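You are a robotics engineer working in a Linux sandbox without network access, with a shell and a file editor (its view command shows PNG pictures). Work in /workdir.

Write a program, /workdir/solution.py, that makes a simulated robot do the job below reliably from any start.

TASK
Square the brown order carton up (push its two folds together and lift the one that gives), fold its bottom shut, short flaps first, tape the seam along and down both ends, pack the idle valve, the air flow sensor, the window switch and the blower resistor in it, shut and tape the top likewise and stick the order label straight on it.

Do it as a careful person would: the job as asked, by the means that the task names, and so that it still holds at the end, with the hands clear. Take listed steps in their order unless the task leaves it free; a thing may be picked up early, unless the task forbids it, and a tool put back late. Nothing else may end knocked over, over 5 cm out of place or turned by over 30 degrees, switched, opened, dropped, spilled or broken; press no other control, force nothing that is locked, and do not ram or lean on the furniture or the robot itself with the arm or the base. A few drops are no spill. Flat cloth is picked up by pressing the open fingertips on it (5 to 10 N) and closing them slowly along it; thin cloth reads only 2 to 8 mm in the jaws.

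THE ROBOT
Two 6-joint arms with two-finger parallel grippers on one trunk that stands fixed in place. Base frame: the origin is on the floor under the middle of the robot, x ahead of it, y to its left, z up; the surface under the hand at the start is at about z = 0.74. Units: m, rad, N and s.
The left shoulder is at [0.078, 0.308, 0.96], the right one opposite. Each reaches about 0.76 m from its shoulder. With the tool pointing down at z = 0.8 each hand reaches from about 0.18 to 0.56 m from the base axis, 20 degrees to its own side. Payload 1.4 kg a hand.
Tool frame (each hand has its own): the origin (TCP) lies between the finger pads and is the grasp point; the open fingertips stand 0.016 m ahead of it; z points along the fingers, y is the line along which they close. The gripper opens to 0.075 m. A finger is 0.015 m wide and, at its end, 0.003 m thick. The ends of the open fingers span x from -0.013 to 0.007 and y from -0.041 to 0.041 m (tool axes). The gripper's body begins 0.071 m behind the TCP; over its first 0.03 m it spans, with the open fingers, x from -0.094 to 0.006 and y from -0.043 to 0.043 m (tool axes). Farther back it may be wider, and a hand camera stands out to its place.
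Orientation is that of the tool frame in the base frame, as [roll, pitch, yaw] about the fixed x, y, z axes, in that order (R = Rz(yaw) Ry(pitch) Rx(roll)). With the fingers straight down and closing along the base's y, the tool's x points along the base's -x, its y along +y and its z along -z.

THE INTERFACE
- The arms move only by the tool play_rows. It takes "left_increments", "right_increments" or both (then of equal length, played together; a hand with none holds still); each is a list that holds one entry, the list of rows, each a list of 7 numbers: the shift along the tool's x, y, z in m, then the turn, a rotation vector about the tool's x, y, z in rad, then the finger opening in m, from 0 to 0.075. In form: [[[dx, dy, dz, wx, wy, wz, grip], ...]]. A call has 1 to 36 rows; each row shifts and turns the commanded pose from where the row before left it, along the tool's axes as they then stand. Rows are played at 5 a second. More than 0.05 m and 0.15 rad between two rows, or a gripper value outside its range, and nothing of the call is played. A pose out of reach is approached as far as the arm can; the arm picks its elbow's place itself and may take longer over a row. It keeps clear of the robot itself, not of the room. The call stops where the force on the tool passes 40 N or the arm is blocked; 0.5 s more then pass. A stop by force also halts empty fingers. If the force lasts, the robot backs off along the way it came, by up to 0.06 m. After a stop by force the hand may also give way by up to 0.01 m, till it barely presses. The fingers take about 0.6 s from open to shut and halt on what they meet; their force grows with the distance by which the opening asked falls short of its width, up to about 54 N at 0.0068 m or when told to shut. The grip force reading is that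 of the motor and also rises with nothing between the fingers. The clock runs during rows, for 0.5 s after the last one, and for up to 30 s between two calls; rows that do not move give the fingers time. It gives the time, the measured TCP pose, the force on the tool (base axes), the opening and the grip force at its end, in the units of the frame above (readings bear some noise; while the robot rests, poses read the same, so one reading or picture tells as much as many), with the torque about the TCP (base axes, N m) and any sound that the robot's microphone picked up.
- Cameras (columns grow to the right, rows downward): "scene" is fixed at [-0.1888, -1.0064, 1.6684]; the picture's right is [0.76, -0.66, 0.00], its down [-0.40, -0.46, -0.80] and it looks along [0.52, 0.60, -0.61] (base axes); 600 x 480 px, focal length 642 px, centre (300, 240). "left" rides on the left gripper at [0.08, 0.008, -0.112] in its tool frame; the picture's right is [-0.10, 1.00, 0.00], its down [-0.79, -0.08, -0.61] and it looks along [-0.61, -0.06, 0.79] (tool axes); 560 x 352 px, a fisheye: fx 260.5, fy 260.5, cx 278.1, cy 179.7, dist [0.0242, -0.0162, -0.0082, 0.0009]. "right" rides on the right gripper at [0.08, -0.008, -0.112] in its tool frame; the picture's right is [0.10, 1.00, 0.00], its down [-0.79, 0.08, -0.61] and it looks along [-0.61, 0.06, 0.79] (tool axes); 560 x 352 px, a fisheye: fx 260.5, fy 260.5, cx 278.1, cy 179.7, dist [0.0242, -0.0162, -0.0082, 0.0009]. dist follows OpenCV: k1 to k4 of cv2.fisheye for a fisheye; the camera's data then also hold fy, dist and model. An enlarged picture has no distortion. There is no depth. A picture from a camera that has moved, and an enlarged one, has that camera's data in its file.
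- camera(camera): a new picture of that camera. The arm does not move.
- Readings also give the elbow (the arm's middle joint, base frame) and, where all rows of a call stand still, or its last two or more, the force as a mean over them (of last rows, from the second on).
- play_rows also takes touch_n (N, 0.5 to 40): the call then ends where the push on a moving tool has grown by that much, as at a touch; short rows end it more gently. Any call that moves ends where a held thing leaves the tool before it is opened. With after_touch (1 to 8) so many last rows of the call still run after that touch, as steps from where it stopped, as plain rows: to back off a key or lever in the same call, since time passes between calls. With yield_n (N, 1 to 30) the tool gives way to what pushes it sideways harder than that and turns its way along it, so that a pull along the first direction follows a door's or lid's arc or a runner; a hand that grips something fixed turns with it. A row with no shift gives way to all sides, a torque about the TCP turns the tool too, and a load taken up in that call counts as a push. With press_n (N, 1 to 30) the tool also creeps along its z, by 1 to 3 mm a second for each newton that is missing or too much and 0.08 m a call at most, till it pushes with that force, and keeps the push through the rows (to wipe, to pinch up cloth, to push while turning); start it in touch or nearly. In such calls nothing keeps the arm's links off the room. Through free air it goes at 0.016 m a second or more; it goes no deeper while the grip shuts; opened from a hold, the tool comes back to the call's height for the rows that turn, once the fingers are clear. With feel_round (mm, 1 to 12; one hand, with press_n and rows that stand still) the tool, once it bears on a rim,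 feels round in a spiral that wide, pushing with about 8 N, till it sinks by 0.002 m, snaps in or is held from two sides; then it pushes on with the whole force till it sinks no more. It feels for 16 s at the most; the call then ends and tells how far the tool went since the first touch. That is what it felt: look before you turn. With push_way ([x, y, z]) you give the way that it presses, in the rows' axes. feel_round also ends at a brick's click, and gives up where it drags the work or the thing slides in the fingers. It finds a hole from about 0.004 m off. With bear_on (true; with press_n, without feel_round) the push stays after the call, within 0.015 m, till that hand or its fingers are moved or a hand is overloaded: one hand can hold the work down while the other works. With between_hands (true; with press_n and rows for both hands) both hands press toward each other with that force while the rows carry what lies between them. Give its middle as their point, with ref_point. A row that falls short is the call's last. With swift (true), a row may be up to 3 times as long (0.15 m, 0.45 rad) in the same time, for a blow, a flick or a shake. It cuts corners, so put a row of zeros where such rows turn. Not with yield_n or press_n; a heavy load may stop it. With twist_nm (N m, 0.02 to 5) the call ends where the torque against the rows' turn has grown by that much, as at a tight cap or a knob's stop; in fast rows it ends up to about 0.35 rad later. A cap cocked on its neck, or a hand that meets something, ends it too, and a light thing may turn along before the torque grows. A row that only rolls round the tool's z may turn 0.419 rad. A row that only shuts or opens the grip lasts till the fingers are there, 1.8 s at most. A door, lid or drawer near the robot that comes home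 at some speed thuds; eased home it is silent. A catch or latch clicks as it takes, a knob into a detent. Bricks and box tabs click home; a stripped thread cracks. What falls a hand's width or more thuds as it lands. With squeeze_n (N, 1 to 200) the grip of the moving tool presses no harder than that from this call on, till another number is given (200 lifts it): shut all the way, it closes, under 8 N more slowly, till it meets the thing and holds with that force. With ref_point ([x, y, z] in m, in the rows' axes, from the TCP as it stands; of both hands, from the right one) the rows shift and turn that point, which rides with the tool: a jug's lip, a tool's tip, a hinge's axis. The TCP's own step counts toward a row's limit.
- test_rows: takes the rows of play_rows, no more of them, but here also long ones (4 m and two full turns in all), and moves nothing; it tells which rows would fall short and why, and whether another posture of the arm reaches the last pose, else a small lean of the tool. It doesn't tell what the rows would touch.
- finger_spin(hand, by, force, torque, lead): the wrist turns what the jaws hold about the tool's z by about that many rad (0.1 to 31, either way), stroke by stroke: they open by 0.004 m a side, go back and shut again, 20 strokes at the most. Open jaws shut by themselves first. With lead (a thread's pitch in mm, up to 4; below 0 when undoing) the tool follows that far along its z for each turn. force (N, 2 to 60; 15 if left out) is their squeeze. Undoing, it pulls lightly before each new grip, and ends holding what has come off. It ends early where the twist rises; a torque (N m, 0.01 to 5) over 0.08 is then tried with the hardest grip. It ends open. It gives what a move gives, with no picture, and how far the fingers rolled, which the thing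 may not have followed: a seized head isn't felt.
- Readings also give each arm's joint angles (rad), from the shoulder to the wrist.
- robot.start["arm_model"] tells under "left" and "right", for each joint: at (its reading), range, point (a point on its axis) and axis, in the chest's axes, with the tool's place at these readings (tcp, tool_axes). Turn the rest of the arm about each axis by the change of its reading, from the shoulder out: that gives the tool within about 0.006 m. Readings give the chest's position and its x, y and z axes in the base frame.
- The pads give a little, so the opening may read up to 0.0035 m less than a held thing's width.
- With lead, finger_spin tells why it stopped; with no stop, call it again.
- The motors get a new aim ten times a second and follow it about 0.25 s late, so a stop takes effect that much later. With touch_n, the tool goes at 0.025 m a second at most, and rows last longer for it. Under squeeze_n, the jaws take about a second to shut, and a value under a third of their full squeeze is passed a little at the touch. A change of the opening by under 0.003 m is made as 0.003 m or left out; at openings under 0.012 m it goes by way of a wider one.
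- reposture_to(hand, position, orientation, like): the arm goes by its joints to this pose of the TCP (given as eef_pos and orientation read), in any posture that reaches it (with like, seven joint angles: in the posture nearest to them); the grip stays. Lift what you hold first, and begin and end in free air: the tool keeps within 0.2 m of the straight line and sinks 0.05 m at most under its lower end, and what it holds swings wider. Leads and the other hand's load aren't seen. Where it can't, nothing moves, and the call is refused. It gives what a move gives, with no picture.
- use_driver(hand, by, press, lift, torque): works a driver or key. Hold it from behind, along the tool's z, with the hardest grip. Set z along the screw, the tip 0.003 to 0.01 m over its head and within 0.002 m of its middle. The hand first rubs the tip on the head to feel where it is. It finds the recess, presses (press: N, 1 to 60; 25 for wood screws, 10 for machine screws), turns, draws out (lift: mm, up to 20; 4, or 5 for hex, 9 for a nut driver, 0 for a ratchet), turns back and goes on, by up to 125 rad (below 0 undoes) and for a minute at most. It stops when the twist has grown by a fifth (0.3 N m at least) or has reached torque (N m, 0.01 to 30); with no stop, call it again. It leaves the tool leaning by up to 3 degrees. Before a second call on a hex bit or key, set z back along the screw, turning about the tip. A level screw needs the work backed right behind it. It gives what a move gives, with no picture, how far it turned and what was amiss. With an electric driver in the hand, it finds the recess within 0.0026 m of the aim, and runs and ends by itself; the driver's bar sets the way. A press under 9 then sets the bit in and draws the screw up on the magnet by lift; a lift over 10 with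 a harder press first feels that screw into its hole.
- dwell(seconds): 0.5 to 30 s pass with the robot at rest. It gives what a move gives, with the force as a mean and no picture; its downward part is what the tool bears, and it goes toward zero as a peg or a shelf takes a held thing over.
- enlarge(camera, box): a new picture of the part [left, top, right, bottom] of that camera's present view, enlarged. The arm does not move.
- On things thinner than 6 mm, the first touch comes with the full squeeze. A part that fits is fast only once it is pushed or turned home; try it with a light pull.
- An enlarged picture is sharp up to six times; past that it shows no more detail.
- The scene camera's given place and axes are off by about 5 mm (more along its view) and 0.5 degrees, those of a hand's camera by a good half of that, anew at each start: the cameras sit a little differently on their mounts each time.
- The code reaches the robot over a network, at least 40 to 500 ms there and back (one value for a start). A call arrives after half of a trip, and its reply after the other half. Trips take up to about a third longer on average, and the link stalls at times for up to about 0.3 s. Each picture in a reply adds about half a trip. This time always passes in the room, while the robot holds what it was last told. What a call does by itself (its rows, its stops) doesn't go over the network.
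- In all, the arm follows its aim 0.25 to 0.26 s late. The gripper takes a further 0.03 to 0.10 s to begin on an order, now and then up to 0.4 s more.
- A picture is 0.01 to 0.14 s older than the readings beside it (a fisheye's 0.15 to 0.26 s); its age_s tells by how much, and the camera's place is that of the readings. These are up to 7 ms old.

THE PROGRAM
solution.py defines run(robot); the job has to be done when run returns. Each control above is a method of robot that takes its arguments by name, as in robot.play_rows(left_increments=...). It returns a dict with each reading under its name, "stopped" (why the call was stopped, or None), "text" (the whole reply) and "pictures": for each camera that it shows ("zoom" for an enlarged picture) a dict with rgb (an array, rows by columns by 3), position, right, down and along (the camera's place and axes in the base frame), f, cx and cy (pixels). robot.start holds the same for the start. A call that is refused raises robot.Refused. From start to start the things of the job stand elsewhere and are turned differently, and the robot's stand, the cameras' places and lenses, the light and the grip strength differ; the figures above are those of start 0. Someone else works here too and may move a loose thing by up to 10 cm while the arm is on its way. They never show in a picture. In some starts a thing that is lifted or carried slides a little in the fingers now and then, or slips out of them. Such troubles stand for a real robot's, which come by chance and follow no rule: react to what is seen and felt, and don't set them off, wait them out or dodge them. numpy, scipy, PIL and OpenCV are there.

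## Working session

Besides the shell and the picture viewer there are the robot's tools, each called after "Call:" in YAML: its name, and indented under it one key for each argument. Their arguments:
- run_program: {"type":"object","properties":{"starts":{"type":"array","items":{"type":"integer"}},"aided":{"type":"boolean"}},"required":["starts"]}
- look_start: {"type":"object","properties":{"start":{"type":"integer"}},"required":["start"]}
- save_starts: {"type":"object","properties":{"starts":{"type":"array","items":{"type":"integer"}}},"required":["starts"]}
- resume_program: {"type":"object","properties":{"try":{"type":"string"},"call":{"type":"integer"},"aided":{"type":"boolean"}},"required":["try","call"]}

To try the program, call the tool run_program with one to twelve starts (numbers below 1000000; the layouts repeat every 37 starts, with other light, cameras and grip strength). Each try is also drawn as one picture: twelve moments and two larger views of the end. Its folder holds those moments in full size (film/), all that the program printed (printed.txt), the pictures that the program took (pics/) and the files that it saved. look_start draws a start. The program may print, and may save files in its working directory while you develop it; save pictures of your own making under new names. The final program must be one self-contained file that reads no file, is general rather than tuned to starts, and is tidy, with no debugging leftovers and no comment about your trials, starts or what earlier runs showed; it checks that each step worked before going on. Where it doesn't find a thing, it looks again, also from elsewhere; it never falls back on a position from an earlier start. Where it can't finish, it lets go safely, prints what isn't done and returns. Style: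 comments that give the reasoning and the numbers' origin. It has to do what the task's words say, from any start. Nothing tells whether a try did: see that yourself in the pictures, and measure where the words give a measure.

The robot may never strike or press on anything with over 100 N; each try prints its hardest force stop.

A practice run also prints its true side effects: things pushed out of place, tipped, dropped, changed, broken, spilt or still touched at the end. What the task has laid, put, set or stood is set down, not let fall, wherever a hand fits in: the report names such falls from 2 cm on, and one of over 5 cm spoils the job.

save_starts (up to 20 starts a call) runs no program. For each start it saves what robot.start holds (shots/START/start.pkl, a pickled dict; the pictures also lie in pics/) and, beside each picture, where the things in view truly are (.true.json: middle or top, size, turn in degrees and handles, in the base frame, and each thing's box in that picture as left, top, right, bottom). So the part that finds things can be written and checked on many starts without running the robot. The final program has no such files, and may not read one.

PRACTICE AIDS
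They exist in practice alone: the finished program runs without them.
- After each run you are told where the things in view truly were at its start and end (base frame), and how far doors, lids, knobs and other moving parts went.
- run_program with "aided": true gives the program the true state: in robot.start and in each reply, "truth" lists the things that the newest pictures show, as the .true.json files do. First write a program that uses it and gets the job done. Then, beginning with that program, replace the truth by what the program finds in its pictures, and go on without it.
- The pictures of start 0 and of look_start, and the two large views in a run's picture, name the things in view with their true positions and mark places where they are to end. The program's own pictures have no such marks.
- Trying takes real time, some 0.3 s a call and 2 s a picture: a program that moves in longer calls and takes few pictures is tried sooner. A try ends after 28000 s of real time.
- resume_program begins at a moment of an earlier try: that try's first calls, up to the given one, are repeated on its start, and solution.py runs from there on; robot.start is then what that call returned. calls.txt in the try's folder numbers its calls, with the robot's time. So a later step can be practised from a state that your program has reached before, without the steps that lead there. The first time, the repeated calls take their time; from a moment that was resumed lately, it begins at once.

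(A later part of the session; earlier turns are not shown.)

```bash
cd /workdir && cat dev/m_fold.py dev/m_carry.py
```

```text
# ------------------------------------------------------------------ folding the flaps
# A crease resists with 0.25 to 0.5 N m, far more than the light carton's friction on
# the table can answer. So no flap is pushed from the side: it is pressed from above.

BITE = 0.025                                  # how far the fingers reach over a flap's edge


def astride(holds, carton, edge, angle, lean, reach, finger=0.0):
    """Tool poses with the jaws across a flap. holds: place along the crease, tilt along it and which way round.
    The point that lies finger metres outward of the jaws' middle comes onto the flap, reach from the crease."""
    spot, tilt, turned = holds.T
    tilt = np.radians(tilt)[:, None]
    R = carton.flap(edge, lean)[:3, :3] @ frame_zy(np.sin(tilt) * Y - np.cos(tilt) * Z, turned[:, None] * X)
    point = at(carton.flap(edge, angle), spot[:, None] * Y + reach * Z)
    return held_at(point + finger * carton.flap(edge, lean)[:3, 0], R)


class Folding(Erecting):

    def plan_stroke(self, side, edge, angles, across):
        """The fingers' underside stays within 25 degrees of level, so that friction holds both on the flap's edge
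        and on the table. The hand comes from outside the carton, or from across it."""
        carton = self.carton
        inward, along, _, middle = carton.crease(edge)[:3].T
        backward = inward if across else -inward                  # from the fingertips to the wrist
        R = attitudes(side, middle, range(15, 86, 5), range(-70, 71, 10), range(-100, 101, 10))
        R = R[-R[:, :, 2] @ backward > 0.8 * np.abs(R[:, :, 2] @ along)]
        ridges = RIDGE_WAY @ np.swapaxes(R, 1, 2)
        slopes = np.degrees(np.arctan2(ridges[..., 2], ridges @ backward))
        slope, lowest = slopes.min(1), (np.arange(len(R)), slopes.argmin(1))
        tips, ridges = (RIDGE_START @ np.swapaxes(R, 1, 2))[lowest], ridges[lowest]
        bearing = tips + BITE * ridges / length(cross(ridges, along))[:, None]
        steps, liking = [], []
        for angle in angles:
            point, under = at(carton.flap(edge, angle), FLAP * Z), bearing
            if not across:
                off = slope - np.interp(angle, (0, 30, 70, 90, 120), (0, 8, 10, 14, 40))
            elif angle < 80:
                off = slope - 8
            else:
                point, under = at(carton.flap(edge, angle), (FLAP - BITE) * Z), tips
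                off = np.minimum(slope - 20, 0)
            fit = np.abs(off) < 9
            if not fit.any():
                return None, np.inf
            spots = np.repeat(np.linspace(-1, 1, 3) * (0.02 if edge in ENDS else 0.035), fit.sum())
            steps.append(pose(point + spots[:, None] * along - np.tile(under[fit], (3, 1)), np.tile(R[fit], (3, 1, 1))))
            liking.append(10 * np.abs(spots) + np.tile(off[fit] / 12, 3) ** 2)
        boxes = self.boxes("carton") + carton.boxes(**{edge: 180})
        way, worst = self.choose(side, steps, [boxes] * len(steps), liking, opening=0, alone=True)
        return way, worst + 0.3 * across

    def hold_near_flap(self, way):
        """The left hand keeps it level from beyond the carton's end, clear of the right flap and of the hand that folds that."""
        spots = at(self.carton.flap(NEAR, 98), grid([0], (0.02, 0.03, 0.04), (0.045, 0.06)))
        options = np.concatenate([poking(spot, attitudes(LEFT, spot, range(20, 66, 5), rolls=range(-45, 46, 15)), Z) for spot in spots])
        boxes = self.boxes("carton") + [box for angle in (0, 30, 60, 90) for box in self.carton.boxes(near=180, right=angle)]
        T = self.beside(LEFT, options, 0.06, boxes, 0, way)
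        self.go_both({LEFT: pose(0.06 * Z) @ T, RIGHT: pose(0.03 * Z) @ way[0]})
        self.line({LEFT: T}, pace=0.01, push={LEFT: -4 * Z})
        trace(self, LEFT, 'hold')

    def stroke_flap(self, edge, hold=False):
        """Lay the shut fingers flat on a flap's edge and stroke it over."""
        angles = (0, 15, 30, 50, 70, 88) + (106, 120) * (edge in ENDS)
        plans = [(*self.plan_stroke(side, edge, angles, across), side) for side in SIDES[hold:] for across in (False, True)]
        way, _, side = min(plans, key=lambda plan: plan[1])
        note(self, side, way, [plan[1] for plan in plans])
        if hold:
            self.hold_near_flap(way)
        else:
            self.make_room(side)
            self.go(side, pose(0.03 * Z) @ way[0], 0)
        # The weight that tips a short flap over, measured; a long crease takes more by its length.
        strength, inward = 1 if edge in ENDS else LONG / SHORT, self.carton.crease(edge)[:3, 0]
        for k, (angle, T) in enumerate(zip(angles, way)):
            push = np.interp(angle, (0, 15, 50), (0.5, 1.2, 0)) * inward - np.interp(angle, (0, 15, 30, 70, 110), (3.5, 6.5, 7.5, 5, 3)) * Z
            self.line({side: T}, pace=0.008, push={side: strength * push})
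            trace(self, side, angle)
            if self.arm[side].tip[2] > at(T, TIP)[2] + 0.025:         # the flap does not give
                break
        self.line({side: way[k:2:-1] + [pose(0.05 * Z) @ way[min(k, 3)]]}, pace=0.015, push={side: 0 * Z})
        if hold:
            self.line({LEFT: pose(0.06 * Z) @ self.arm[LEFT].aim}, pace=0.015, push={LEFT: 0 * Z})

    def plan_squeeze(self, side, edge, stations):
        carton = self.carton
        holds = grid(np.linspace(-0.05, 0.05, 11), range(-40, 41, 5), (1, -1))
        boxes, leans = self.boxes("carton") + carton.boxes(**{edge: 180}), np.arange(-40, 41, 5)
        poses = np.array([[astride(holds, carton, edge, angle, lean, reach, -opening / 2) for lean in leans]
                          for angle, reach, opening in stations])
        costs = np.array([self.strain(side, T, boxes, opening=station[2], alone=True)[1] + leans[:, None] ** 2 / 900
                          for T, station in zip(poses, stations)])
        total = costs.min(1).sum(0) + 10 * np.abs(holds[:, 0]) + (holds[:, 1] / 30) ** 2
        best = total.argmin()
        return [T[cost[:, best].argmin(), best] for T, cost in zip(poses, costs)], total.min()

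    def squeeze_crease(self, edge, until, seconds):
        """A short flap springs back by 50 to 75 degrees and would jam the long ones.
        Press it down with one finger and shut the jaws on it and its wall, so that it stays level."""
        gap = 0.009 + 0.035 * np.tan(np.radians(180 - until))
        first = min(self.carton.folded[edge], 80)
        stations = [(32, 0.088, OPEN), (first, 0.05, OPEN), (90, 0.05, OPEN), (120, 0.056, OPEN), (until + 6, 0.033, gap)]
        plans = [(*self.plan_squeeze(side, edge, stations), side) for side in SIDES]
        way, _, side = min(plans, key=lambda plan: plan[1])
        note(self, side, way, [plan[1] for plan in plans])
        self.make_room(side)
        self.go(side, way[0], OPEN)
        self.line({side: way[1:4]}, pace=0.008, push={side: -3.5 * Z})
        self.line({side: way[4]}, pace=0.002, grip={side: (OPEN, gap)}, squeeze_n=12)
        self.wait(seconds)
        trace(self, side, until)
        self.line({side: way[3]}, pace=0.004, grip={side: (gap, OPEN)})
        self.line({side: way[2::-1]}, pace=0.012, push={side: 0 * Z})

# ------------------------------------------------------------------ carrying and turning the carton

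class Carrying(Folding):

    def places(self, yaws):
        """Frames in which the carton would stand on the table, and the room round each."""
        frames = all_standing(np.arange(0.3, 0.63, 0.02), np.arange(-0.5, 0.2, 0.025), yaws, self.table + self.carton.height)
        room = self.room_round(frames, hull(self.carton.height))
        return frames[room > 0.02], room[room > 0.02]

    def carried(self, place):
        """The carton's frames on its way to a place, in sixths, its lowest corner 0.025 over the table."""
        middle, points = pose(-WALL / 2 * Z), hull(self.carton.height)
        frames = [between(self.carton.frame @ middle, place @ middle, t) @ inv(middle) for t in np.linspace(0, 1, 7)]
        return np.array([pose((self.table + 0.025 - at(frame, points)[:, 2].min()) * Z) @ frame for frame in frames] + [place])

    def pinches(self):
        """The best holds on the middle of a long flap, where a lift does not shear the carton. Of a lying carton
        it is the upper one; the jaws may meet it up to 45 degrees too steep, for they tip the carton up anyway."""
        carton, found = self.carton, []
        lying = carton.frame[2, 2] < 0.5
        holds = grid((-0.025, 0, 0.025), range(-70, 71, 10), (1, -1))
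        for side, edge, sixths in product(SIDES, SIDES, range(4 if lying else 1)):
            if carton.crease(edge)[2, 3] > self.table + 0.05:
                meets, grips = (astride(holds, carton, edge, 0, lean, FLAP - BITE) for lean in (-15 * sixths, 0))
                boxes = self.boxes("carton") + carton.boxes(**{edge: 180})
                costs = np.maximum(*(self.strain(side, pose(back * carton.frame[:3, 2]) @ meets, boxes, opening=0.045, alone=True)[1]
                                     for back in (0, 0.04)))
                costs += 10 * np.abs(holds[:, 0]) + (holds[:, 1] / 100) ** 2 + 0.1 * sixths ** 2
                found += [(costs[k], side, sixths, meets[k], inv(carton.frame) @ grips[k]) for k in np.argsort(costs)[:20]]
        return [pinch for pinch in found if pinch[0] < min(pinch[0] for pinch in found) + 2]

    def plan_carry(self, goal):
        """The hold and the way that bring the carton nearest to the goal."""
        carton, yaw = self.carton, heading(self.carton.frame[:3, 0])
        goal = goal @ pose(R=rot(Z, 180 * (goal[:3, 0] @ carton.frame[:3, 0] < 0)))
        places = np.concatenate([[goal], self.places(yaw + np.arange(-60, 61, 20))[0]])
        shortfall, plans = remoteness(places, goal), []
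        shortfall = 8 * shortfall + (shortfall > 0.005)
        for cost, side, sixths, meet, grip in self.pinches():
            room = inverse(side, pose(0.05 * Z) @ places @ grip)[1]
            for k in np.argsort(shortfall + over(0.2 - room, 0.12))[[0, 1, 5, 25, 125]]:
                frames = self.carried(places[k])[sixths:]
                worst = self.strain(side, frames @ grip, self.boxes("carton"), opening=0, alone=True)[1].max()
                cramped = over(0.025 - self.room_round(frames[1:], hull(carton.height), 1).min(), 0.015)
                plans.append((cost + worst + cramped + shortfall[k], side, meet, grip, frames))
        return min(plans, key=lambda plan: plan[0])

    def carry_towards(self, goal):
        """Take the carton by a long flap, stand it up if it lies, and carry it as near to the goal as one hold allows."""
        carton = self.carton
        cost, side, meet, grip, frames = self.plan_carry(goal)
        arm, askew = self.arm[side], apart(meet, carton.frame @ grip)[1]
        note(self, side, [meet, frames[-1] @ grip], [cost, 1000 + np.degrees(askew), 1000 + remoteness(frames[-1], goal)])
        self.make_room(side)
        self.go(side, pose(0.04 * carton.frame[:3, 2]) @ meet, 0.045)
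        self.settle(side, within=0.003)
        self.line({side: meet}, pace=0.012)
        # Jaws that meet the flap askew bend it up as they shut, so they rise meanwhile.
        gap = 2 * CARD + BITE * np.tan(askew)
        self.set_grip(side, gap, 2, squeeze_n=30)
        self.line({side: pose((FLAP - BITE) * np.sin(askew) * Z) @ meet}, pace=0.005, grip={side: (gap, 0)})
        self.set_grip(side, 0)
        trace(self, side, 'pinch %.4f' % arm.gap)
        arm.weight = CARTON_WEIGHT
        self.line({side: list(frames[:-1] @ grip)}, pace=0.018)
        trace(self, side, 'over %.4f' % arm.gap)
        self.line({side: frames[-1] @ grip}, pace=0.008)
        arm.weight = 0
        self.set_grip(side, 0.04)
        self.line({side: pose(0.045 * Z) @ arm.aim})
        self.expect(Carton(frames[-1] @ pose(R=rot(Z, 180 * (frames[-1][:3, 0] @ goal[:3, 0] < 0))), carton.height, carton.shear, carton.folded))

    def bring_to(self, goal):
        for _ in range(4):
            if self.carton.frame[2, 2] > 0.5 and remoteness(self.carton.frame, goal) < 0.035:
                return
            if self.packed:                   # too heavy now to hang by a flap
                self.carton.frame = self.shove(self.carton.frame, (LONG / 2 + CARD, SHORT / 2 + CARD, self.carton.height), goal)
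            else:
                self.carry_towards(goal)
            self.find_carton()

    def fold_flaps(self, place):
        """Once one long flap is down, it holds both short ones."""
        for attempt in range(3):
            self.bring_to(place)
            for edge in ENDS:
                self.stroke_flap(edge)
                self.find_carton(**{edge: 60})
            self.squeeze_crease(FAR, 160, 4 + 8 * attempt)
            self.find_carton(far=90)
            self.bring_to(place)
            save(self, 'short%d' % self.packed)
            self.stroke_flap(RIGHT, hold=True)
            if self.find_folded(RIGHT):
                break
        else:
            raise Failed("the first long flap does not fold")
        for _ in range(3):
            self.stroke_flap(LEFT)
            if self.find_folded(LEFT):
                return
        raise Failed("the second long flap does not fold")

    def plan_turn(self, frame, pivot, goal):
        """Where the fingertips go on the short walls, the moves that they make together, and the cost."""
        start, end, axis = at(frame, pivot), at(goal, pivot), frame[:3, 0]
        reach = np.hypot(SHORT / 2 + CARD + abs(pivot[1]), self.carton.height + pivot[2])
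        moves = [pose(), pose((*end[:2], self.table + reach + 0.015) - start), pose(end - start)]
        tips, costs = {}, []
        for side in SIDES:
            outward = axis * np.sign(axis[1] * FOOT[side][1])
            spot = start + (LONG / 2 + CARD) * outward
            R = attitudes(side, spot, range(-30, 81, 10), range(-70, 71, 10))
            R = R[rise(R, outward) > 8]
            # The carton swings round, so the hand keeps behind the whole plane of its wall.
            balls = hand_balls(0)[6:]
            R = R[(((balls[:, :3] - TIP) @ np.swapaxes(R, 1, 2)) @ outward - balls[:, 3]).min(1) > 0.008]
            off = pose(0.025 * outward)
            tips[side], cost = self.easiest(side, poking(spot, R, outward), moves + [off, moves[-1] @ off], self.boxes("carton"),
                                            over(25 - rise(R, outward), 25), opening=0, alone=True)
            costs.append(cost)
        return tips, moves, max(costs)

    def quarter_turn(self, pivot, goal):
        """Two fingertips take the carton by its short walls, off its balance, and lift: it swings round under them."""
        carton, axis = self.carton, self.carton.frame[:3, 0]
        tips, moves, cost = self.plan_turn(carton.frame, pivot, goal)
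        outward = {side: axis * np.sign(axis[1] * FOOT[side][1]) for side in SIDES}
        note(self, RIGHT, [tips[RIGHT]], [cost])
        self.go_both({side: pose(0.025 * outward[side]) @ tips[side] for side in SIDES})
        self.settle(*SIDES)
        self.line(tips, pace=0.005)
        self.stay(SIDES, 4, push={side: -5 * outward[side] for side in SIDES})
        for arm in self.arm.values():
            arm.weight, arm.weight_at = CARTON_WEIGHT / 2, TIP
        self.line({side: moves[1] @ tips[side] for side in SIDES}, pace=0.006, rest=5)
        trace(self, LEFT, 'up'); trace(self, RIGHT, 'up'); TRACE and box_true(self)
        self.line({side: moves[2] @ tips[side] for side in SIDES}, pace=0.006)
        for arm in self.arm.values():
            arm.weight = 0
        self.stay(SIDES, 4, push=dict.fromkeys(SIDES, 0 * Z))
        self.line({side: pose(0.025 * outward[side]) @ moves[2] @ tips[side] for side in SIDES}, pace=0.012)
        self.expect(Carton(goal, carton.height, carton.shear, carton.folded))

    def onto_side(self, frame):
        """The pivot, level with the balance of the carton, that lays it on a long wall in its place, and how it then lies."""
        height = self.carton.height
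        return (0, -0.06, -0.064), frame @ pose((0, height / 2, SHORT / 2 + CARD - height), rot(X, -90))

    def turn_upright(self):
        """The taped bottom makes the carton stiff enough to be held between two fingertips. First it is shoved
        round until its ends face the two hands."""
        for _ in range(4):
            frame = self.carton.frame
            if self.plan_turn(frame, *self.onto_side(frame))[2] < 0.3 and self.room_round(frame[None], hull(self.carton.height))[0] > 0.04:
                break
            places, room = self.places(range(-95, -69, 5))
            places = places[np.argsort(over(0.08 - room, 0.04) + 8 * remoteness(places, frame))[:60:5]]
            costs = [self.plan_turn(place, *self.onto_side(place))[2] + 0.02 * k for k, place in enumerate(places)]
            self.carton.frame = self.shove(frame, (LONG / 2 + CARD, SHORT / 2 + CARD, self.carton.height), places[np.argmin(costs)])
            self.find_carton()
        save(self, 'shoved')
        self.quarter_turn(*self.onto_side(self.carton.frame))
        self.find_carton()
        height = self.carton.height
        self.quarter_turn((0, 0, 0.012 - WALL), self.carton.frame @ pose((0, SHORT / 2 + CARD / 2, -height / 2), rot(X, -90)))
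        self.expect(Carton(self.carton.frame @ pose(-WALL * Z, rot(X, 180)), WALL + CARD / 2, -self.carton.shear))
        self.find_carton()
```

```bash
cd /workdir && ls runs/072_start1 | head -50; cat runs/072_start1/printed.txt | head -150; tail -5 runs/072_start1/calls.txt
```

```text
calls.txt
film
film.png
pics
printed.txt
seen0463.jpg
seen0501.jpg
solution.py
held 30 t=945 ltf=123
  off t=948 ltf=74
held 30 t=983 ltf=123
  off t=986 ltf=74
held 60 t=1051 ltf=123
  off t=1054 ltf=74
later t=1076 ltf=74
  box [ 0.458 -0.184  0.793] yaw -40.4 z [-0. -0.  1.]
  seen [463] t=1082 match 0.986 [ 0.454 -0.179  0.788] yaw -40.5 shear 0.8 moved [-3.  1.] | true bbf=90 fbf=90 lbf=90 rbf=90 ltf=74 lw=88 [-4.  5. -5.] -0.1
held 0 t=1106 ltf=74 rtf=127
  off t=1110 ltf=74 rtf=66
held 0 t=1114 ltf=74 rtf=125
  off t=1117 ltf=74 rtf=69
held 0 t=1122 ltf=74 rtf=126
  off t=1125 ltf=74 rtf=71
held 0 t=1130 ltf=74 rtf=126
  off t=1133 ltf=74 rtf=72
held 60 t=1199 ltf=74 rtf=126
  off t=1202 ltf=74 rtf=76
later t=1224 ltf=74 rtf=76
  box [ 0.458 -0.185  0.793] yaw -40.5 z [-0. -0.  1.]
  seen [501] t=1230 match 0.934 [ 0.455 -0.178  0.788] yaw -39.7 shear 0.8 moved [1. 1.] | true bbf=90 fbf=90 lbf=90 rbf=90 ltf=74 rtf=76 lw=88 [-3.  7. -5.] 0.8
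497 1224.1 s camera
498 1229.0 s play_rows
499 1230.1 s dwell
500 1230.1 s camera
501 1230.2 s camera
```

```bash
cd /workdir && cat dev/m_kin.py dev/m_arm.py dev/m_body.py
```

```text
from itertools import product

import numpy as np
import cv2
from scipy.optimize import least_squares, minimize
from scipy.sparse.csgraph import dijkstra
from scipy.spatial.distance import cdist
from scipy.spatial.transform import Rotation

LEFT, RIGHT = SIDES = ("left", "right")
X, Y, Z = np.eye(3)


class Failed(Exception):
    """A step did not work and could not be put right."""


class Missed(Failed):
    """A thing was not where it had been seen, or has left the jaws."""


# ------------------------------------------------------------------ geometry

def length(v):
    return np.linalg.norm(v, axis=-1)


def unit(v):
    v = np.asarray(v, float)
    return v / (length(v)[..., None] + 1e-12)


def dot(a, b):
    return (np.asarray(a) * b).sum(-1)


def cross(a, b):
    a, b = np.asarray(a), np.asarray(b)
    return a[..., [1, 2, 0]] * b[..., [2, 0, 1]] - a[..., [2, 0, 1]] * b[..., [1, 2, 0]]


def turn_by(vector):
    return cv2.Rodrigues(np.asarray(vector, float))[0]


def turn_of(R):
    return Rotation.from_matrix(R).as_rotvec()


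def rot(axis, degrees):
    return turn_by(unit(axis) * np.radians(degrees))


def pose(p=(0, 0, 0), R=np.eye(3)):
    T = np.zeros(np.broadcast_shapes(np.shape(p)[:-1], np.shape(R)[:-2]) + (4, 4))
    T[..., :3, :3], T[..., :3, 3], T[..., 3, 3] = R, p, 1
    return T


def standing(x, y, yaw, z):
    return pose((x, y, z), rot(Z, yaw))


def inv(T):
    return pose(-T[:3, :3].T @ T[:3, 3], T[:3, :3].T)


def at(T, points):
    return np.asarray(points, float) @ T[:3, :3].T + T[:3, 3]


def frame_zx(z, x):
    z = unit(z)
    x = unit(x - z * dot(z, x)[..., None])
    return np.stack([x, cross(z, x), z + 0 * x], -1)


def frame_zy(z, y):
    return frame_zx(z, cross(y, z))


def between(A, B, t):
    turn = turn_of(A[:3, :3].T @ B[:3, :3])
    return pose(A[:3, 3] * (1 - t) + B[:3, 3] * t, A[:3, :3] @ turn_by(turn * t))


def apart(A, B):
    """Distance and angle between two poses."""
    cosine = (np.trace(A[:3, :3].T @ B[:3, :3]) - 1) / 2
    return np.linalg.norm(A[:3, 3] - B[:3, 3]), np.arccos(np.clip(cosine, -1, 1))


def heading(v):
    return np.degrees(np.arctan2(v[1], v[0]))


def wrap(degrees, period=360):
    return (degrees + period / 2) % period - period / 2


# ------------------------------------------------------------------ kinematics
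# Lengths and ranges are those of robot.start["arm_model"]: a turntable, three
# pitch joints in one upright plane, then the wrist's yaw and roll.

FOOT = {LEFT: np.array([0.06, 0.3, 0.96]), RIGHT: np.array([0.06, -0.3, 0.96])}
SHOULDER, UPPER, FORE, WRIST = 0.02, 0.264, 0.2523, 0.074
FORE_BEND = np.arctan2(0.06, 0.245)
WRIST_IN_TOOL = np.array([-0.044, 0, -0.1663])
LOW = np.array([-2.58, -1.536, 0.035, -1.536, -1.536, -2.059])
HIGH = np.array([2.58, 2.059, 3.054, 1.536, 1.536, 2.059])
SWEEP = np.array([0.45, 0.45, 0.4, 0.26, 0.22, 0.2])      # about how far the hand moves for a radian of each joint
TIP = np.array([0, 0, 0.016])
OPEN = 0.075


def arm_plane(q1):
    """Unit vectors along and across the upright plane that the arm works in."""
    zero = np.zeros_like(q1)
    return np.stack([np.cos(q1), np.sin(q1), zero], -1), np.stack([-np.sin(q1), np.cos(q1), zero], -1)


def inverse(side, T):
    """Joint angles for one tool pose or many, and the room left to the nearest limit (rad; 0.1 m of reach is 1)."""
    x, z = T[..., :3, 0], T[..., :3, 2]
    wrist = T[..., :3, :3] @ WRIST_IN_TOOL + T[..., :3, 3] - FOOT[side]
    q1 = np.arctan2(wrist[..., 1], wrist[..., 0])
    out, across = arm_plane(q1)
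    pitch = np.arctan2(dot(z, out), z[..., 2]) % (2 * np.pi)
    q5 = np.arcsin(np.clip(dot(z, across), -1, 1))
    x0 = np.cos(pitch)[..., None] * out - np.sin(pitch)[..., None] * Z
    q6 = np.arctan2(dot(cross(x0, x), z), dot(x0, x))
    r = dot(wrist, out) - WRIST * np.sin(pitch) - SHOULDER
    h = wrist[..., 2] - WRIST * np.cos(pitch)
    span = np.hypot(r, h)
    bend = np.arccos(np.clip((span ** 2 - UPPER ** 2 - FORE ** 2) / (2 * UPPER * FORE), -1, 1))
    q2 = np.arctan2(r, h) - np.arctan2(FORE * np.sin(bend), UPPER + FORE * np.cos(bend))
    q3 = bend + FORE_BEND
    q = np.stack([q1, q2, q3, pitch - q2 - q3, q5, q6], -1)
    return q, np.minimum(np.minimum(q - LOW, HIGH - q).min(-1), 10 * (UPPER + FORE - span))


def skeleton(side, q):
    """Tool pose, and a point and the axis of each joint, for one set of joint angles or many."""
    q = np.asarray(q, float)
    out, across = arm_plane(q[..., 0])
    q2, q3, q4, q5, q6 = (q[..., k, None] for k in range(1, 6))

    def lean(angle):
        return np.sin(angle) * out + np.cos(angle) * Z

    pitch = q2 + q3 + q4
    shoulder = FOOT[side] + SHOULDER * out
    elbow = shoulder + UPPER * lean(q2)
    cuff = elbow + FORE * lean(q2 + q3 - FORE_BEND)
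    wrist = cuff + WRIST * lean(pitch)
    z = np.cos(q5) * lean(pitch) + np.sin(q5) * across
    x0 = lean(pitch + np.pi / 2)
    x = np.cos(q6) * x0 + np.sin(q6) * cross(z, x0)
    R = np.stack([x, cross(z, x), z], -1)
    points = np.stack([FOOT[side] + 0 * out, shoulder, elbow, cuff, wrist, wrist], -2)
    axes = np.stack([Z + 0 * out, across, across, across, -x0, z], -2)
    return pose(wrist - R @ WRIST_IN_TOOL, R), points, axes


def forward(side, q):
    return skeleton(side, q)[0]


def lever(side, q, point):
    """How a point of the tool moves with each joint (6 x 3)."""
    T, points, axes = skeleton(side, q)
    return cross(axes, at(T, point) - points)


def held_at(point, R, in_tool=TIP):
    """The tool pose that puts a point of the tool, by default the fingertips, there."""
    return pose(np.asarray(point, float) - R @ in_tool, R)

# ------------------------------------------------------------------ moving the soft arms
# Each joint is a spring with dry friction. Both figures come from the lag of the
# joint readings behind the command, set against the force and torque readings.

STIFFNESS = np.array([76, 76, 76, 9.6, 9.4, 10])
# Beyond the motors, unseen by the readings, a joint has some play and sags for each metre of the
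# hand's lever. These two come from matching the hand cameras' pictures over many postures.
PLAY = np.radians([0.16, 0.03, 0, 0, 0.09, 0.09])
SAG, HAND_BALANCE = np.radians([0, 1.0, 1.2, 3.2, 6.0, 0]), np.array([-0.04, 0, -0.13])


def friction_lag(q):
    return np.radians([0.38, max(0.3, 1.0 + 0.9 * np.sin(q[1])), 1.05, 0.9, 0.8, 0.67])


class Arm:
    """Where one arm is meant to be, and the command that gets it there."""

    def __init__(self, side, readings):
        self.side, self.readings = side, readings
        self.offset = np.zeros(6)             # how far each joint truly lies from its reading
        self.mount = pose()                   # and the camera from its given place
        self.sliding = np.zeros(6)            # the way each joint last went, -1 to 1
        self.q, self.sent = self.joints, self.reading
        self.trim = np.zeros(6)               # what the spring model leaves unexplained
        self.push, self.push_at = np.zeros(3), TIP
        self.weight, self.weight_at = 0.0, TIP
        self.grip = float(np.clip(self.gap, 0, OPEN))
        self.load = np.zeros((0, 4))          # balls (x, y, z, radius) round what it holds

    @property
    def reading(self):
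        turn = Rotation.from_euler("xyz", self.readings[self.side + "_orientation"])
        return pose(self.readings[self.side + "_eef_pos"], turn.as_matrix())

    def unread(self, q):
        return self.offset - PLAY * self.sliding - SAG * lever(self.side, q, HAND_BALANCE)[:, 2]

    @property
    def joints(self):
        q = inverse(self.side, self.reading)[0]
        return q + self.unread(q)

    @property
    def tool(self):
        return forward(self.side, self.joints)

    @property
    def tip(self):
        return at(self.tool, TIP)

    @property
    def aim(self):
        return forward(self.side, self.q)

    @property
    def gap(self):
        return self.readings[self.side + "_finger_gap"]

    @property
    def force(self):
        return np.array(self.readings[self.side + "_ft_force"])

    def command(self, q, push):
        """The pose to send so that friction, load and push leave the joints at q."""
        self.sliding = np.clip(self.sliding + (q - self.q) / np.radians(0.25), -1, 1)
        self.q, self.push = q, push
        torque = lever(self.side, q, self.push_at) @ push + lever(self.side, q, self.weight_at) @ (self.weight * Z)
        ahead = q - self.unread(q) + friction_lag(q) * self.sliding + self.trim + torque / STIFFNESS
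        return forward(self.side, np.clip(ahead, LOW + [0, 0, 0.3, 0.005, 0.005, 0.005], HIGH - 0.005))


class Arms:
    """Plays joint paths and straight lines on one arm or both."""

    def __init__(self, robot):
        self.robot = robot
        self.readings = dict(robot.start)
        self.arm = {side: Arm(side, self.readings) for side in SIDES}
        self.moving, self.heard = False, ""

    def call(self, control, **arguments):
        reply = getattr(self.robot, control)(**arguments)
        self.readings.update(reply)
        self.moving = control == "play_rows"
        self.heard += "".join(line for line in reply["text"].splitlines() if line.startswith("heard"))
        return reply

    def play(self, paths, push=None, grip=None, **options):
        """paths: joint angles by side, one per row. push: the force to exert at the end, or one per row.
        grip: the opening, or the first and last one. Gives the reason if it was stopped."""
        count = max(len(path) for path in paths.values())
        targets, openings = {}, {}
        for side, path in paths.items():
            arm = self.arm[side]
            openings[side] = np.linspace(*np.broadcast_to((grip or {}).get(side, arm.grip), 2), count + 1)[1:]
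            arm.grip = float(openings[side][-1])
            forces = np.asarray((push or {}).get(side, arm.push), float)
            if forces.ndim == 1:
                forces = np.linspace(arm.push, forces, count + 1)[1:]
            path = list(path) + [path[-1]] * (count - len(path))
            targets[side] = [arm.command(q, force) for q, force in zip(path, forces)]
        rows = {side: [] for side in paths}
        for k in range(count):
            # A row may span 0.05 m and 0.15 rad at most.
            steps = [np.divide(apart(self.arm[side].sent, targets[side][k]), (0.048, 0.145)) for side in paths]
            pieces = int(1 + np.max(steps))
            for side in paths:
                arm = self.arm[side]
                begin = arm.sent
                for piece in range(1, pieces + 1):
                    T = between(begin, targets[side][k], piece / pieces)
                    step, arm.sent = inv(arm.sent) @ T, T
                    rows[side].append([float(v) for v in (*step[:3, 3], *turn_of(step[:3, :3]), openings[side][k])])
        for first in range(0, max(map(len, rows.values())), 36):
            part = {side + "_increments": [rows[side][first:first + 36]] for side in paths}
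            reply = self.call("play_rows", **part, **options)
            stop = reply["stopped"] or ("out of reach" if "out of reach" in reply["text"] else None)
            if stop:
                # After a stop the robot takes its present pose as the command.
                for side in paths:
                    arm = self.arm[side]
                    arm.q, arm.sent, arm.sliding, arm.push = arm.joints, arm.reading, np.zeros(6), np.zeros(3)
                return stop
        return None

    def line(self, ways, pace=0.025, rest=0, **options):
        """Straight lines through the poses given by side, at pace metres a row."""
        ways = {side: way if isinstance(way, list) else [way] for side, way in ways.items()}
        paths = {side: [] for side in ways}
        now = {side: self.arm[side].aim for side in ways}
        for k in range(max(map(len, ways.values()))):
            goal = {side: way[min(k, len(way) - 1)] for side, way in ways.items()}
            count = int(1 + np.max([np.divide(apart(now[side], goal[side]), (pace, 4 * pace)) for side in ways]))
            for side in ways:
                for i in range(1, count + 1):
                    q, room = inverse(side, between(now[side], goal[side], i / count))
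                    if room < -0.1:
                        raise Failed("the %s arm cannot reach" % side)
                    paths[side].append(np.clip(q, LOW, HIGH))
            now = goal
        return self.play({side: path + path[-1:] * rest for side, path in paths.items()}, **options)

    def stay(self, sides, rows=2, **options):
        return self.play({side: [self.arm[side].q] * rows for side in sides}, **options)

    def set_grip(self, side, opening, rows=4, **options):
        return self.stay([side], rows, grip={side: opening}, **options)

    def settle(self, *sides, within=0.0015):
        """In free air: trim the command until the joints read what they should."""
        for _ in range(3):
            off = [side for side in sides if np.linalg.norm(
                at(self.arm[side].tool, self.arm[side].push_at) - at(self.arm[side].aim, self.arm[side].push_at)) > within]
            if not off:
                return
            for side in off:
                arm = self.arm[side]
                short = arm.q - arm.joints
                wrong = np.abs(short) > np.radians(0.12)
                onward = wrong & (short * arm.sliding > 0.8 * np.abs(short))
                arm.trim = np.clip(arm.trim + short * np.where(onward, 1.0, 0.5 * wrong), -0.06, 0.06)
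                arm.sliding = np.where(wrong, np.sign(short), arm.sliding)
            self.stay(off)

    def wait(self, seconds):
        self.call("dwell", seconds=seconds)

# ------------------------------------------------------------------ what may collide
# The arm and hand are a set of balls, everything else is boxes.

# One finger: x, distance outward from its pad, z and radius. It is a triangular
# plate, straight along its +x edge and thickening towards the palm.
FINGER = np.array([[0.000, 0.000, 0.010, 0.006], [-0.008, 0.001, -0.006, 0.009], [-0.003, 0.006, -0.026, 0.010],
                   [-0.031, 0.006, -0.026, 0.011], [-0.008, 0.012, -0.053, 0.016], [-0.045, 0.012, -0.053, 0.018],
                   [-0.078, 0.010, -0.063, 0.016]])
# Palm, motor, camera stalk, camera and the ends of the fingers' rails: x, y, z and radius.
PALM = np.array([[-0.044, 0, -0.092, 0.049], [-0.044, 0, -0.135, 0.036], [0.010, 0, -0.138, 0.014],
                 [0.048, 0, -0.132, 0.014], [0.088, 0, -0.125, 0.028]]
                + [[x, y, -0.08, 0.012] for x in (-0.012, -0.076) for y in (-0.037, 0.037)])
# The four long edges of the shut fingers: where each begins at the tip, and the way it runs.
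RIDGE_START = np.array([[x, y, 0.016] for x in (0.007, -0.008) for y in (0.003, -0.003)])
RIDGE_WAY = np.array([[x, y, -1] for x in (0, -1) for y in (0.36, -0.36)])


def hand_balls(opening):
    fingers = [(FINGER + [0, opening / 2, 0, 0]) * [1, sign, 1, 1] for sign in (1, -1)]
    return np.vstack([np.stack(fingers, 1).reshape(-1, 4), PALM])


def body_balls(side, q, opening, load=np.zeros((0, 4))):
    """Centres (... x n x 3) and radii of the balls of hand, load and arm; the two fingertips come first."""
    T, points, axes = skeleton(side, q)
    riding = np.vstack([hand_balls(opening), load])
    shoulder, elbow, cuff, wrist = (points[..., k, :] for k in range(1, 5))
    # The forearm is cranked: it leaves the elbow 0.06 m off the joint.
    chord = unit(cuff - elbow)
    crank = cuff - 0.245 * (np.cos(FORE_BEND) * chord + np.sin(FORE_BEND) * cross(axes[..., 1, :], chord))
    links = [(wrist, 0.04), (wrist + 0.062 * axes[..., 4, :], 0.044), (cuff, 0.048), (elbow, 0.06)]
    links += [(cuff + t * (crank - cuff), 0.042) for t in (0.2, 0.4, 0.6, 0.8, 1.0)]
    links += [(shoulder + t * (elbow - shoulder), 0.048) for t in (0.0, 0.25, 0.5, 0.75)]
    centres = np.concatenate([riding[:, :3] @ np.swapaxes(T[..., :3, :3], -1, -2) + T[..., None, :3, 3],
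                              np.stack([centre for centre, _ in links], -2)], -2)
    return centres, np.concatenate([riding[:, 3], [radius for _, radius in links]])


class Box:
    """A box, given by a frame and its lowest and highest corner in that frame."""

    SIGNS = np.array([[x, y, z] for x in (-1, 1) for y in (-1, 1) for z in (-1, 1)])

    def __init__(self, frame, low, high):
        self.frame = frame @ pose((np.asarray(low) + high) / 2)
        self.half = (np.asarray(high) - low) / 2

    def distance(self, points):
        """Below 0 inside."""
        beyond = np.abs((points - self.frame[:3, 3]) @ self.frame[:3, :3]) - self.half
        return length(np.maximum(beyond, 0)) + np.minimum(beyond.max(-1), 0)

    def entry(self, starts, ways, margin=0.0):
        """After how many of their ways rays enter the box; infinite where they miss it."""
        ways = ways @ self.frame[:3, :3] + 1e-9
        middle, half = (self.frame[:3, 3] - starts) @ self.frame[:3, :3] / ways, (self.half + margin) / np.abs(ways)
        first = np.maximum((middle - half).max(-1), 0)
        return np.where(first < (middle + half).min(-1), first, np.inf)

    def corners(self):
        return at(self.frame, self.SIGNS * self.half)


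# The beam that carries both arms, and the mast behind them, as the scene camera shows them.
TRUNK = [Box(pose(), (-0.1, -0.44, 0.77), (0.17, 0.44, 0.85)), Box(pose(), (-0.1, -0.07, 0), (0.04, 0.07, 1.7))]
```

Call:
resume_program:
  try: "067_start1"
  call: 320
  aided: true

```text
start 1: the program ran to its end; ended at 1246 s after 297 calls; force stops 0; side effects: none; picture: runs/073_start1/film.png
truly, at the start (base frame, m): brown order carton middle [0.459, -0.215, 0.743], turned -92.0 degrees; idle valve middle [0.513, 0.012, 0.759], turned -91.0 degrees; brown order carton inside top [0.414, -0.214, 0.829], turned -92.0 degrees; air flow sensor middle [0.324, -0.033, 0.754], turned 9.0 degrees; window switch middle [0.33, 0.112, 0.756], turned 68.0 degrees; blower resistor middle [0.428, 0.127, 0.756], turned 120.0 degrees; order label middle [0.618, 0.024, 0.816], turned -92.0 degrees; brown order carton left bottom flap middle [0.37, -0.177, 0.749], turned to 0.0 degrees (shut 90.0, open 0.0); brown order carton front bottom flap middle [0.365, -0.212, 0.743], turned to 0.0 degrees (shut 90.0, open 0.0); brown order carton left wall middle [0.46, -0.18, 0.749], turned to 2.0 degrees (shut 90.0, open 0.0); brown order carton back bottom flap middle [0.359, -0.382, 0.752], turned to 0.0 degrees (shut 90.0, open 0.0); brown order carton back wall middle [0.452, -0.385, 0.752], turned to 178.0 degrees (shut 90.0, open 0.0); brown order carton right bottom flap middle [0.361, -0.417, 0.746], turned to -0.0 degrees (shut 90.0, open 0.0); brown order carton left top flap middle [0.55, -0.184, 0.749], turned to 0.0 degrees (shut 90.0, open 0.0); brown order carton front top flap middle [0.553, -0.219, 0.743], turned to 0.0 degrees (shut 90.0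, open 0.0); brown order carton right wall middle [0.451, -0.421, 0.746], turned to 2.0 degrees (shut 90.0, open 0.0)
truly, at the end (base frame, m): brown order carton middle [0.532, -0.122, 0.793], turned -40.0 degrees; order label middle [0.618, 0.024, 0.816], turned -92.0 degrees; brown order carton front top flap middle [0.504, -0.155, 0.844], turned to 90.3 degrees (shut 90.0, open 0.0); red tape gun middle [0.45, -0.637, 0.77], turned 19.0 degrees; brown order carton left top flap middle [0.415, -0.137, 0.84], turned to 90.0 degrees (shut 90.0, open 0.0); brown order carton left wall middle [0.382, -0.109, 0.793], turned to 90.6 degrees (shut 90.0, open 0.0); brown order carton back top flap middle [0.446, -0.22, 0.844], turned to 90.2 degrees (shut 90.0, open 0.0); brown order carton front bottom flap middle [0.504, -0.155, 0.743], turned to 90.0 degrees (shut 90.0, open 0.0); brown order carton right top flap middle [0.536, -0.238, 0.84], turned to 90.0 degrees (shut 90.0, open 0.0); brown order carton back wall middle [0.418, -0.253, 0.793], turned to 89.4 degrees (shut 90.0, open 0.0); brown order carton right wall middle [0.568, -0.267, 0.793], turned to 90.6 degrees (shut 90.0, open 0.0); label feeder middle [0.644, 0.023, 0.778], turned -92.0 degrees
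truly, parts that move: brown order carton left bottom flap turns from 90 (shut) to 0 (open) degrees: 0 at the start, 0 to 89.9 on the way, 89.7 at the end; brown order carton front bottom flap turns from 90 (shut) to 0 (open) degrees: 0 at the start, 0 to 90.2 on the way, 90 at the end; brown order carton left wall turns from 90 (shut) to 0 (open) degrees: 2 at the start, 2 to 90.6 on the way, 90.6 at the end; brown order carton back bottom flap turns from 90 (shut) to 0 (open) degrees: 0 at the start, 0 to 90.2 on the way, 90 at the end; brown order carton back wall turns from 90 (shut) to 0 (open) degrees: 178 at the start, 89.4 to 178 on the way, 89.4 at the end; brown order carton right bottom flap turns from 90 (shut) to 0 (open) degrees: -0 at the start, -0 to 89.9 on the way, 89.7 at the end; brown order carton left top flap turns from 90 (shut) to 0 (open) degrees: 0 at the start, 0 to 112.9 on the way, 90 at the end; brown order carton front top flap turns from 90 (shut) to 0 (open) degrees: 0 at the start, 0 to 90.3 on the way, 90.3 at the end
[ 395. -261.  -37.] F [-0.  1. -7.] gun-true [ 8.  5. -3.] btf=44 ftf=47 ltf=87 rtf=88 lw=91  box [ 0.475 -0.188  0.793] yaw -40.5 z [-0. -0.  1.]
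SAVED gun after call 550 t=1137
beside left[   0.23 1040.02] [(40, -7, 8)]
SAVED held after call 556 t=1147
   >> [563] heard: rip
  [564] gap 0.0218 roller [132.  -2. -56.] F [13.  1. -5.] gun-true [-0. 15. -7.] btf=90 ftf=90 ltf=90 rtf=90 lw=91  box [ 0.475 -0.188  0.793] yaw -40.4 z [0. 0. 1.]
   >> [566] heard: snap, rip
  [567] gap 0.0218 roller [131.  -4. -19.] F [13.  1. -4.] gun-true [-0. 15. -7.] btf=90 ftf=90 ltf=90 rtf=90 lw=91  box [ 0.475 -0.188  0.793] yaw -40.4 z [0. 0. 1.]
   >> [569] heard: rip
   >> [572] heard: rip
  [573] gap 0.0218 roller [114.  -3.  11.] F [ 0. -1.  7.] gun-true [ 2.  9. -8.] btf=90 ftf=90 ltf=90 rtf=90 lw=91  box [ 0.475 -0.188  0.793] yaw -40.4 z [0. 0. 1.]
   >> [575] heard: rip, rip
  [576] gap 0.0218 roller [50. -7. 12.] F [4. 2. 3.] gun-true [ 1.  9. -8.] btf=90 ftf=90 ltf=90 rtf=90 lw=91  box [ 0.475 -0.188  0.793] yaw -40.4 z [0. 0. 1.]
beside left[   0.52 1042.72] [(26, -53, 18)]
  [584] gap 0.0218 roller [49. -7. 12.] F [5. 2. 4.] gun-true [ 0.  9. -8.] btf=90 ftf=90 ltf=90 rtf=90 lw=91  box [ 0.475 -0.188  0.793] yaw -40.4 z [0. 0. 1.]
   >> [586] heard: rip, rip, rip, rip, rip, rip
   >> [587] heard: rip
  [588] gap 0.0218 roller [-107.   -8.   13.] F [1. 1. 5.] gun-true [-2.  5. -5.] btf=90 ftf=90 ltf=90 rtf=90 lw=91  box [ 0.475 -0.188  0.793] yaw -40.4 z [0. 0. 1.]
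SAVED corner after call 589 t=1197
   >> [593] heard: rip
  [594] gap 0.0218 roller [-129.   -8.  -12.] F [-9.  3. -4.] gun-true [ 0.  0. -1.] btf=90 ftf=90 ltf=90 rtf=90 lw=91  box [ 0.475 -0.188  0.793] yaw -40.4 z [0. 0. 1.]
   >> [596] heard: rip, snap, rip
  [597] gap 0.0218 roller [-129.   -5.  -64.] F [-9. -0.  1.] gun-true [-1.  1. -1.] btf=90 ftf=90 ltf=90 rtf=90 lw=91  box [ 0.475 -0.188  0.793] yaw -40.4 z [0. 0. 1.]
SAVED down after call 598 t=1208
  [600] gap 0.0218 roller [-129.   -4.  -63.] F [-8.  1. -5.] gun-true [ 0.  1. -1.] btf=90 ftf=90 ltf=90 rtf=90 lw=91  box [ 0.475 -0.188  0.793] yaw -40.4 z [0. 0. 1.]
   >> [602] heard: snap
  [603] gap 0.0218 roller [-130.    5.  -54.] F [-9. -1. -5.] gun-true [ 0.  2. -1.] btf=90 ftf=90 ltf=90 rtf=90 lw=91  box [ 0.475 -0.188  0.793] yaw -40.5 z [0. 0. 1.]
  seen [617] t=1246 match 0.914 [ 0.472 -0.181  0.788] yaw -38.6 shear 0.0 moved [-0. -2.] | true btf=90 ftf=90 ltf=90 rtf=90 lw=91 [-3.  6. -5.] 1.9
SAVED taped after call 617 t=1246
```

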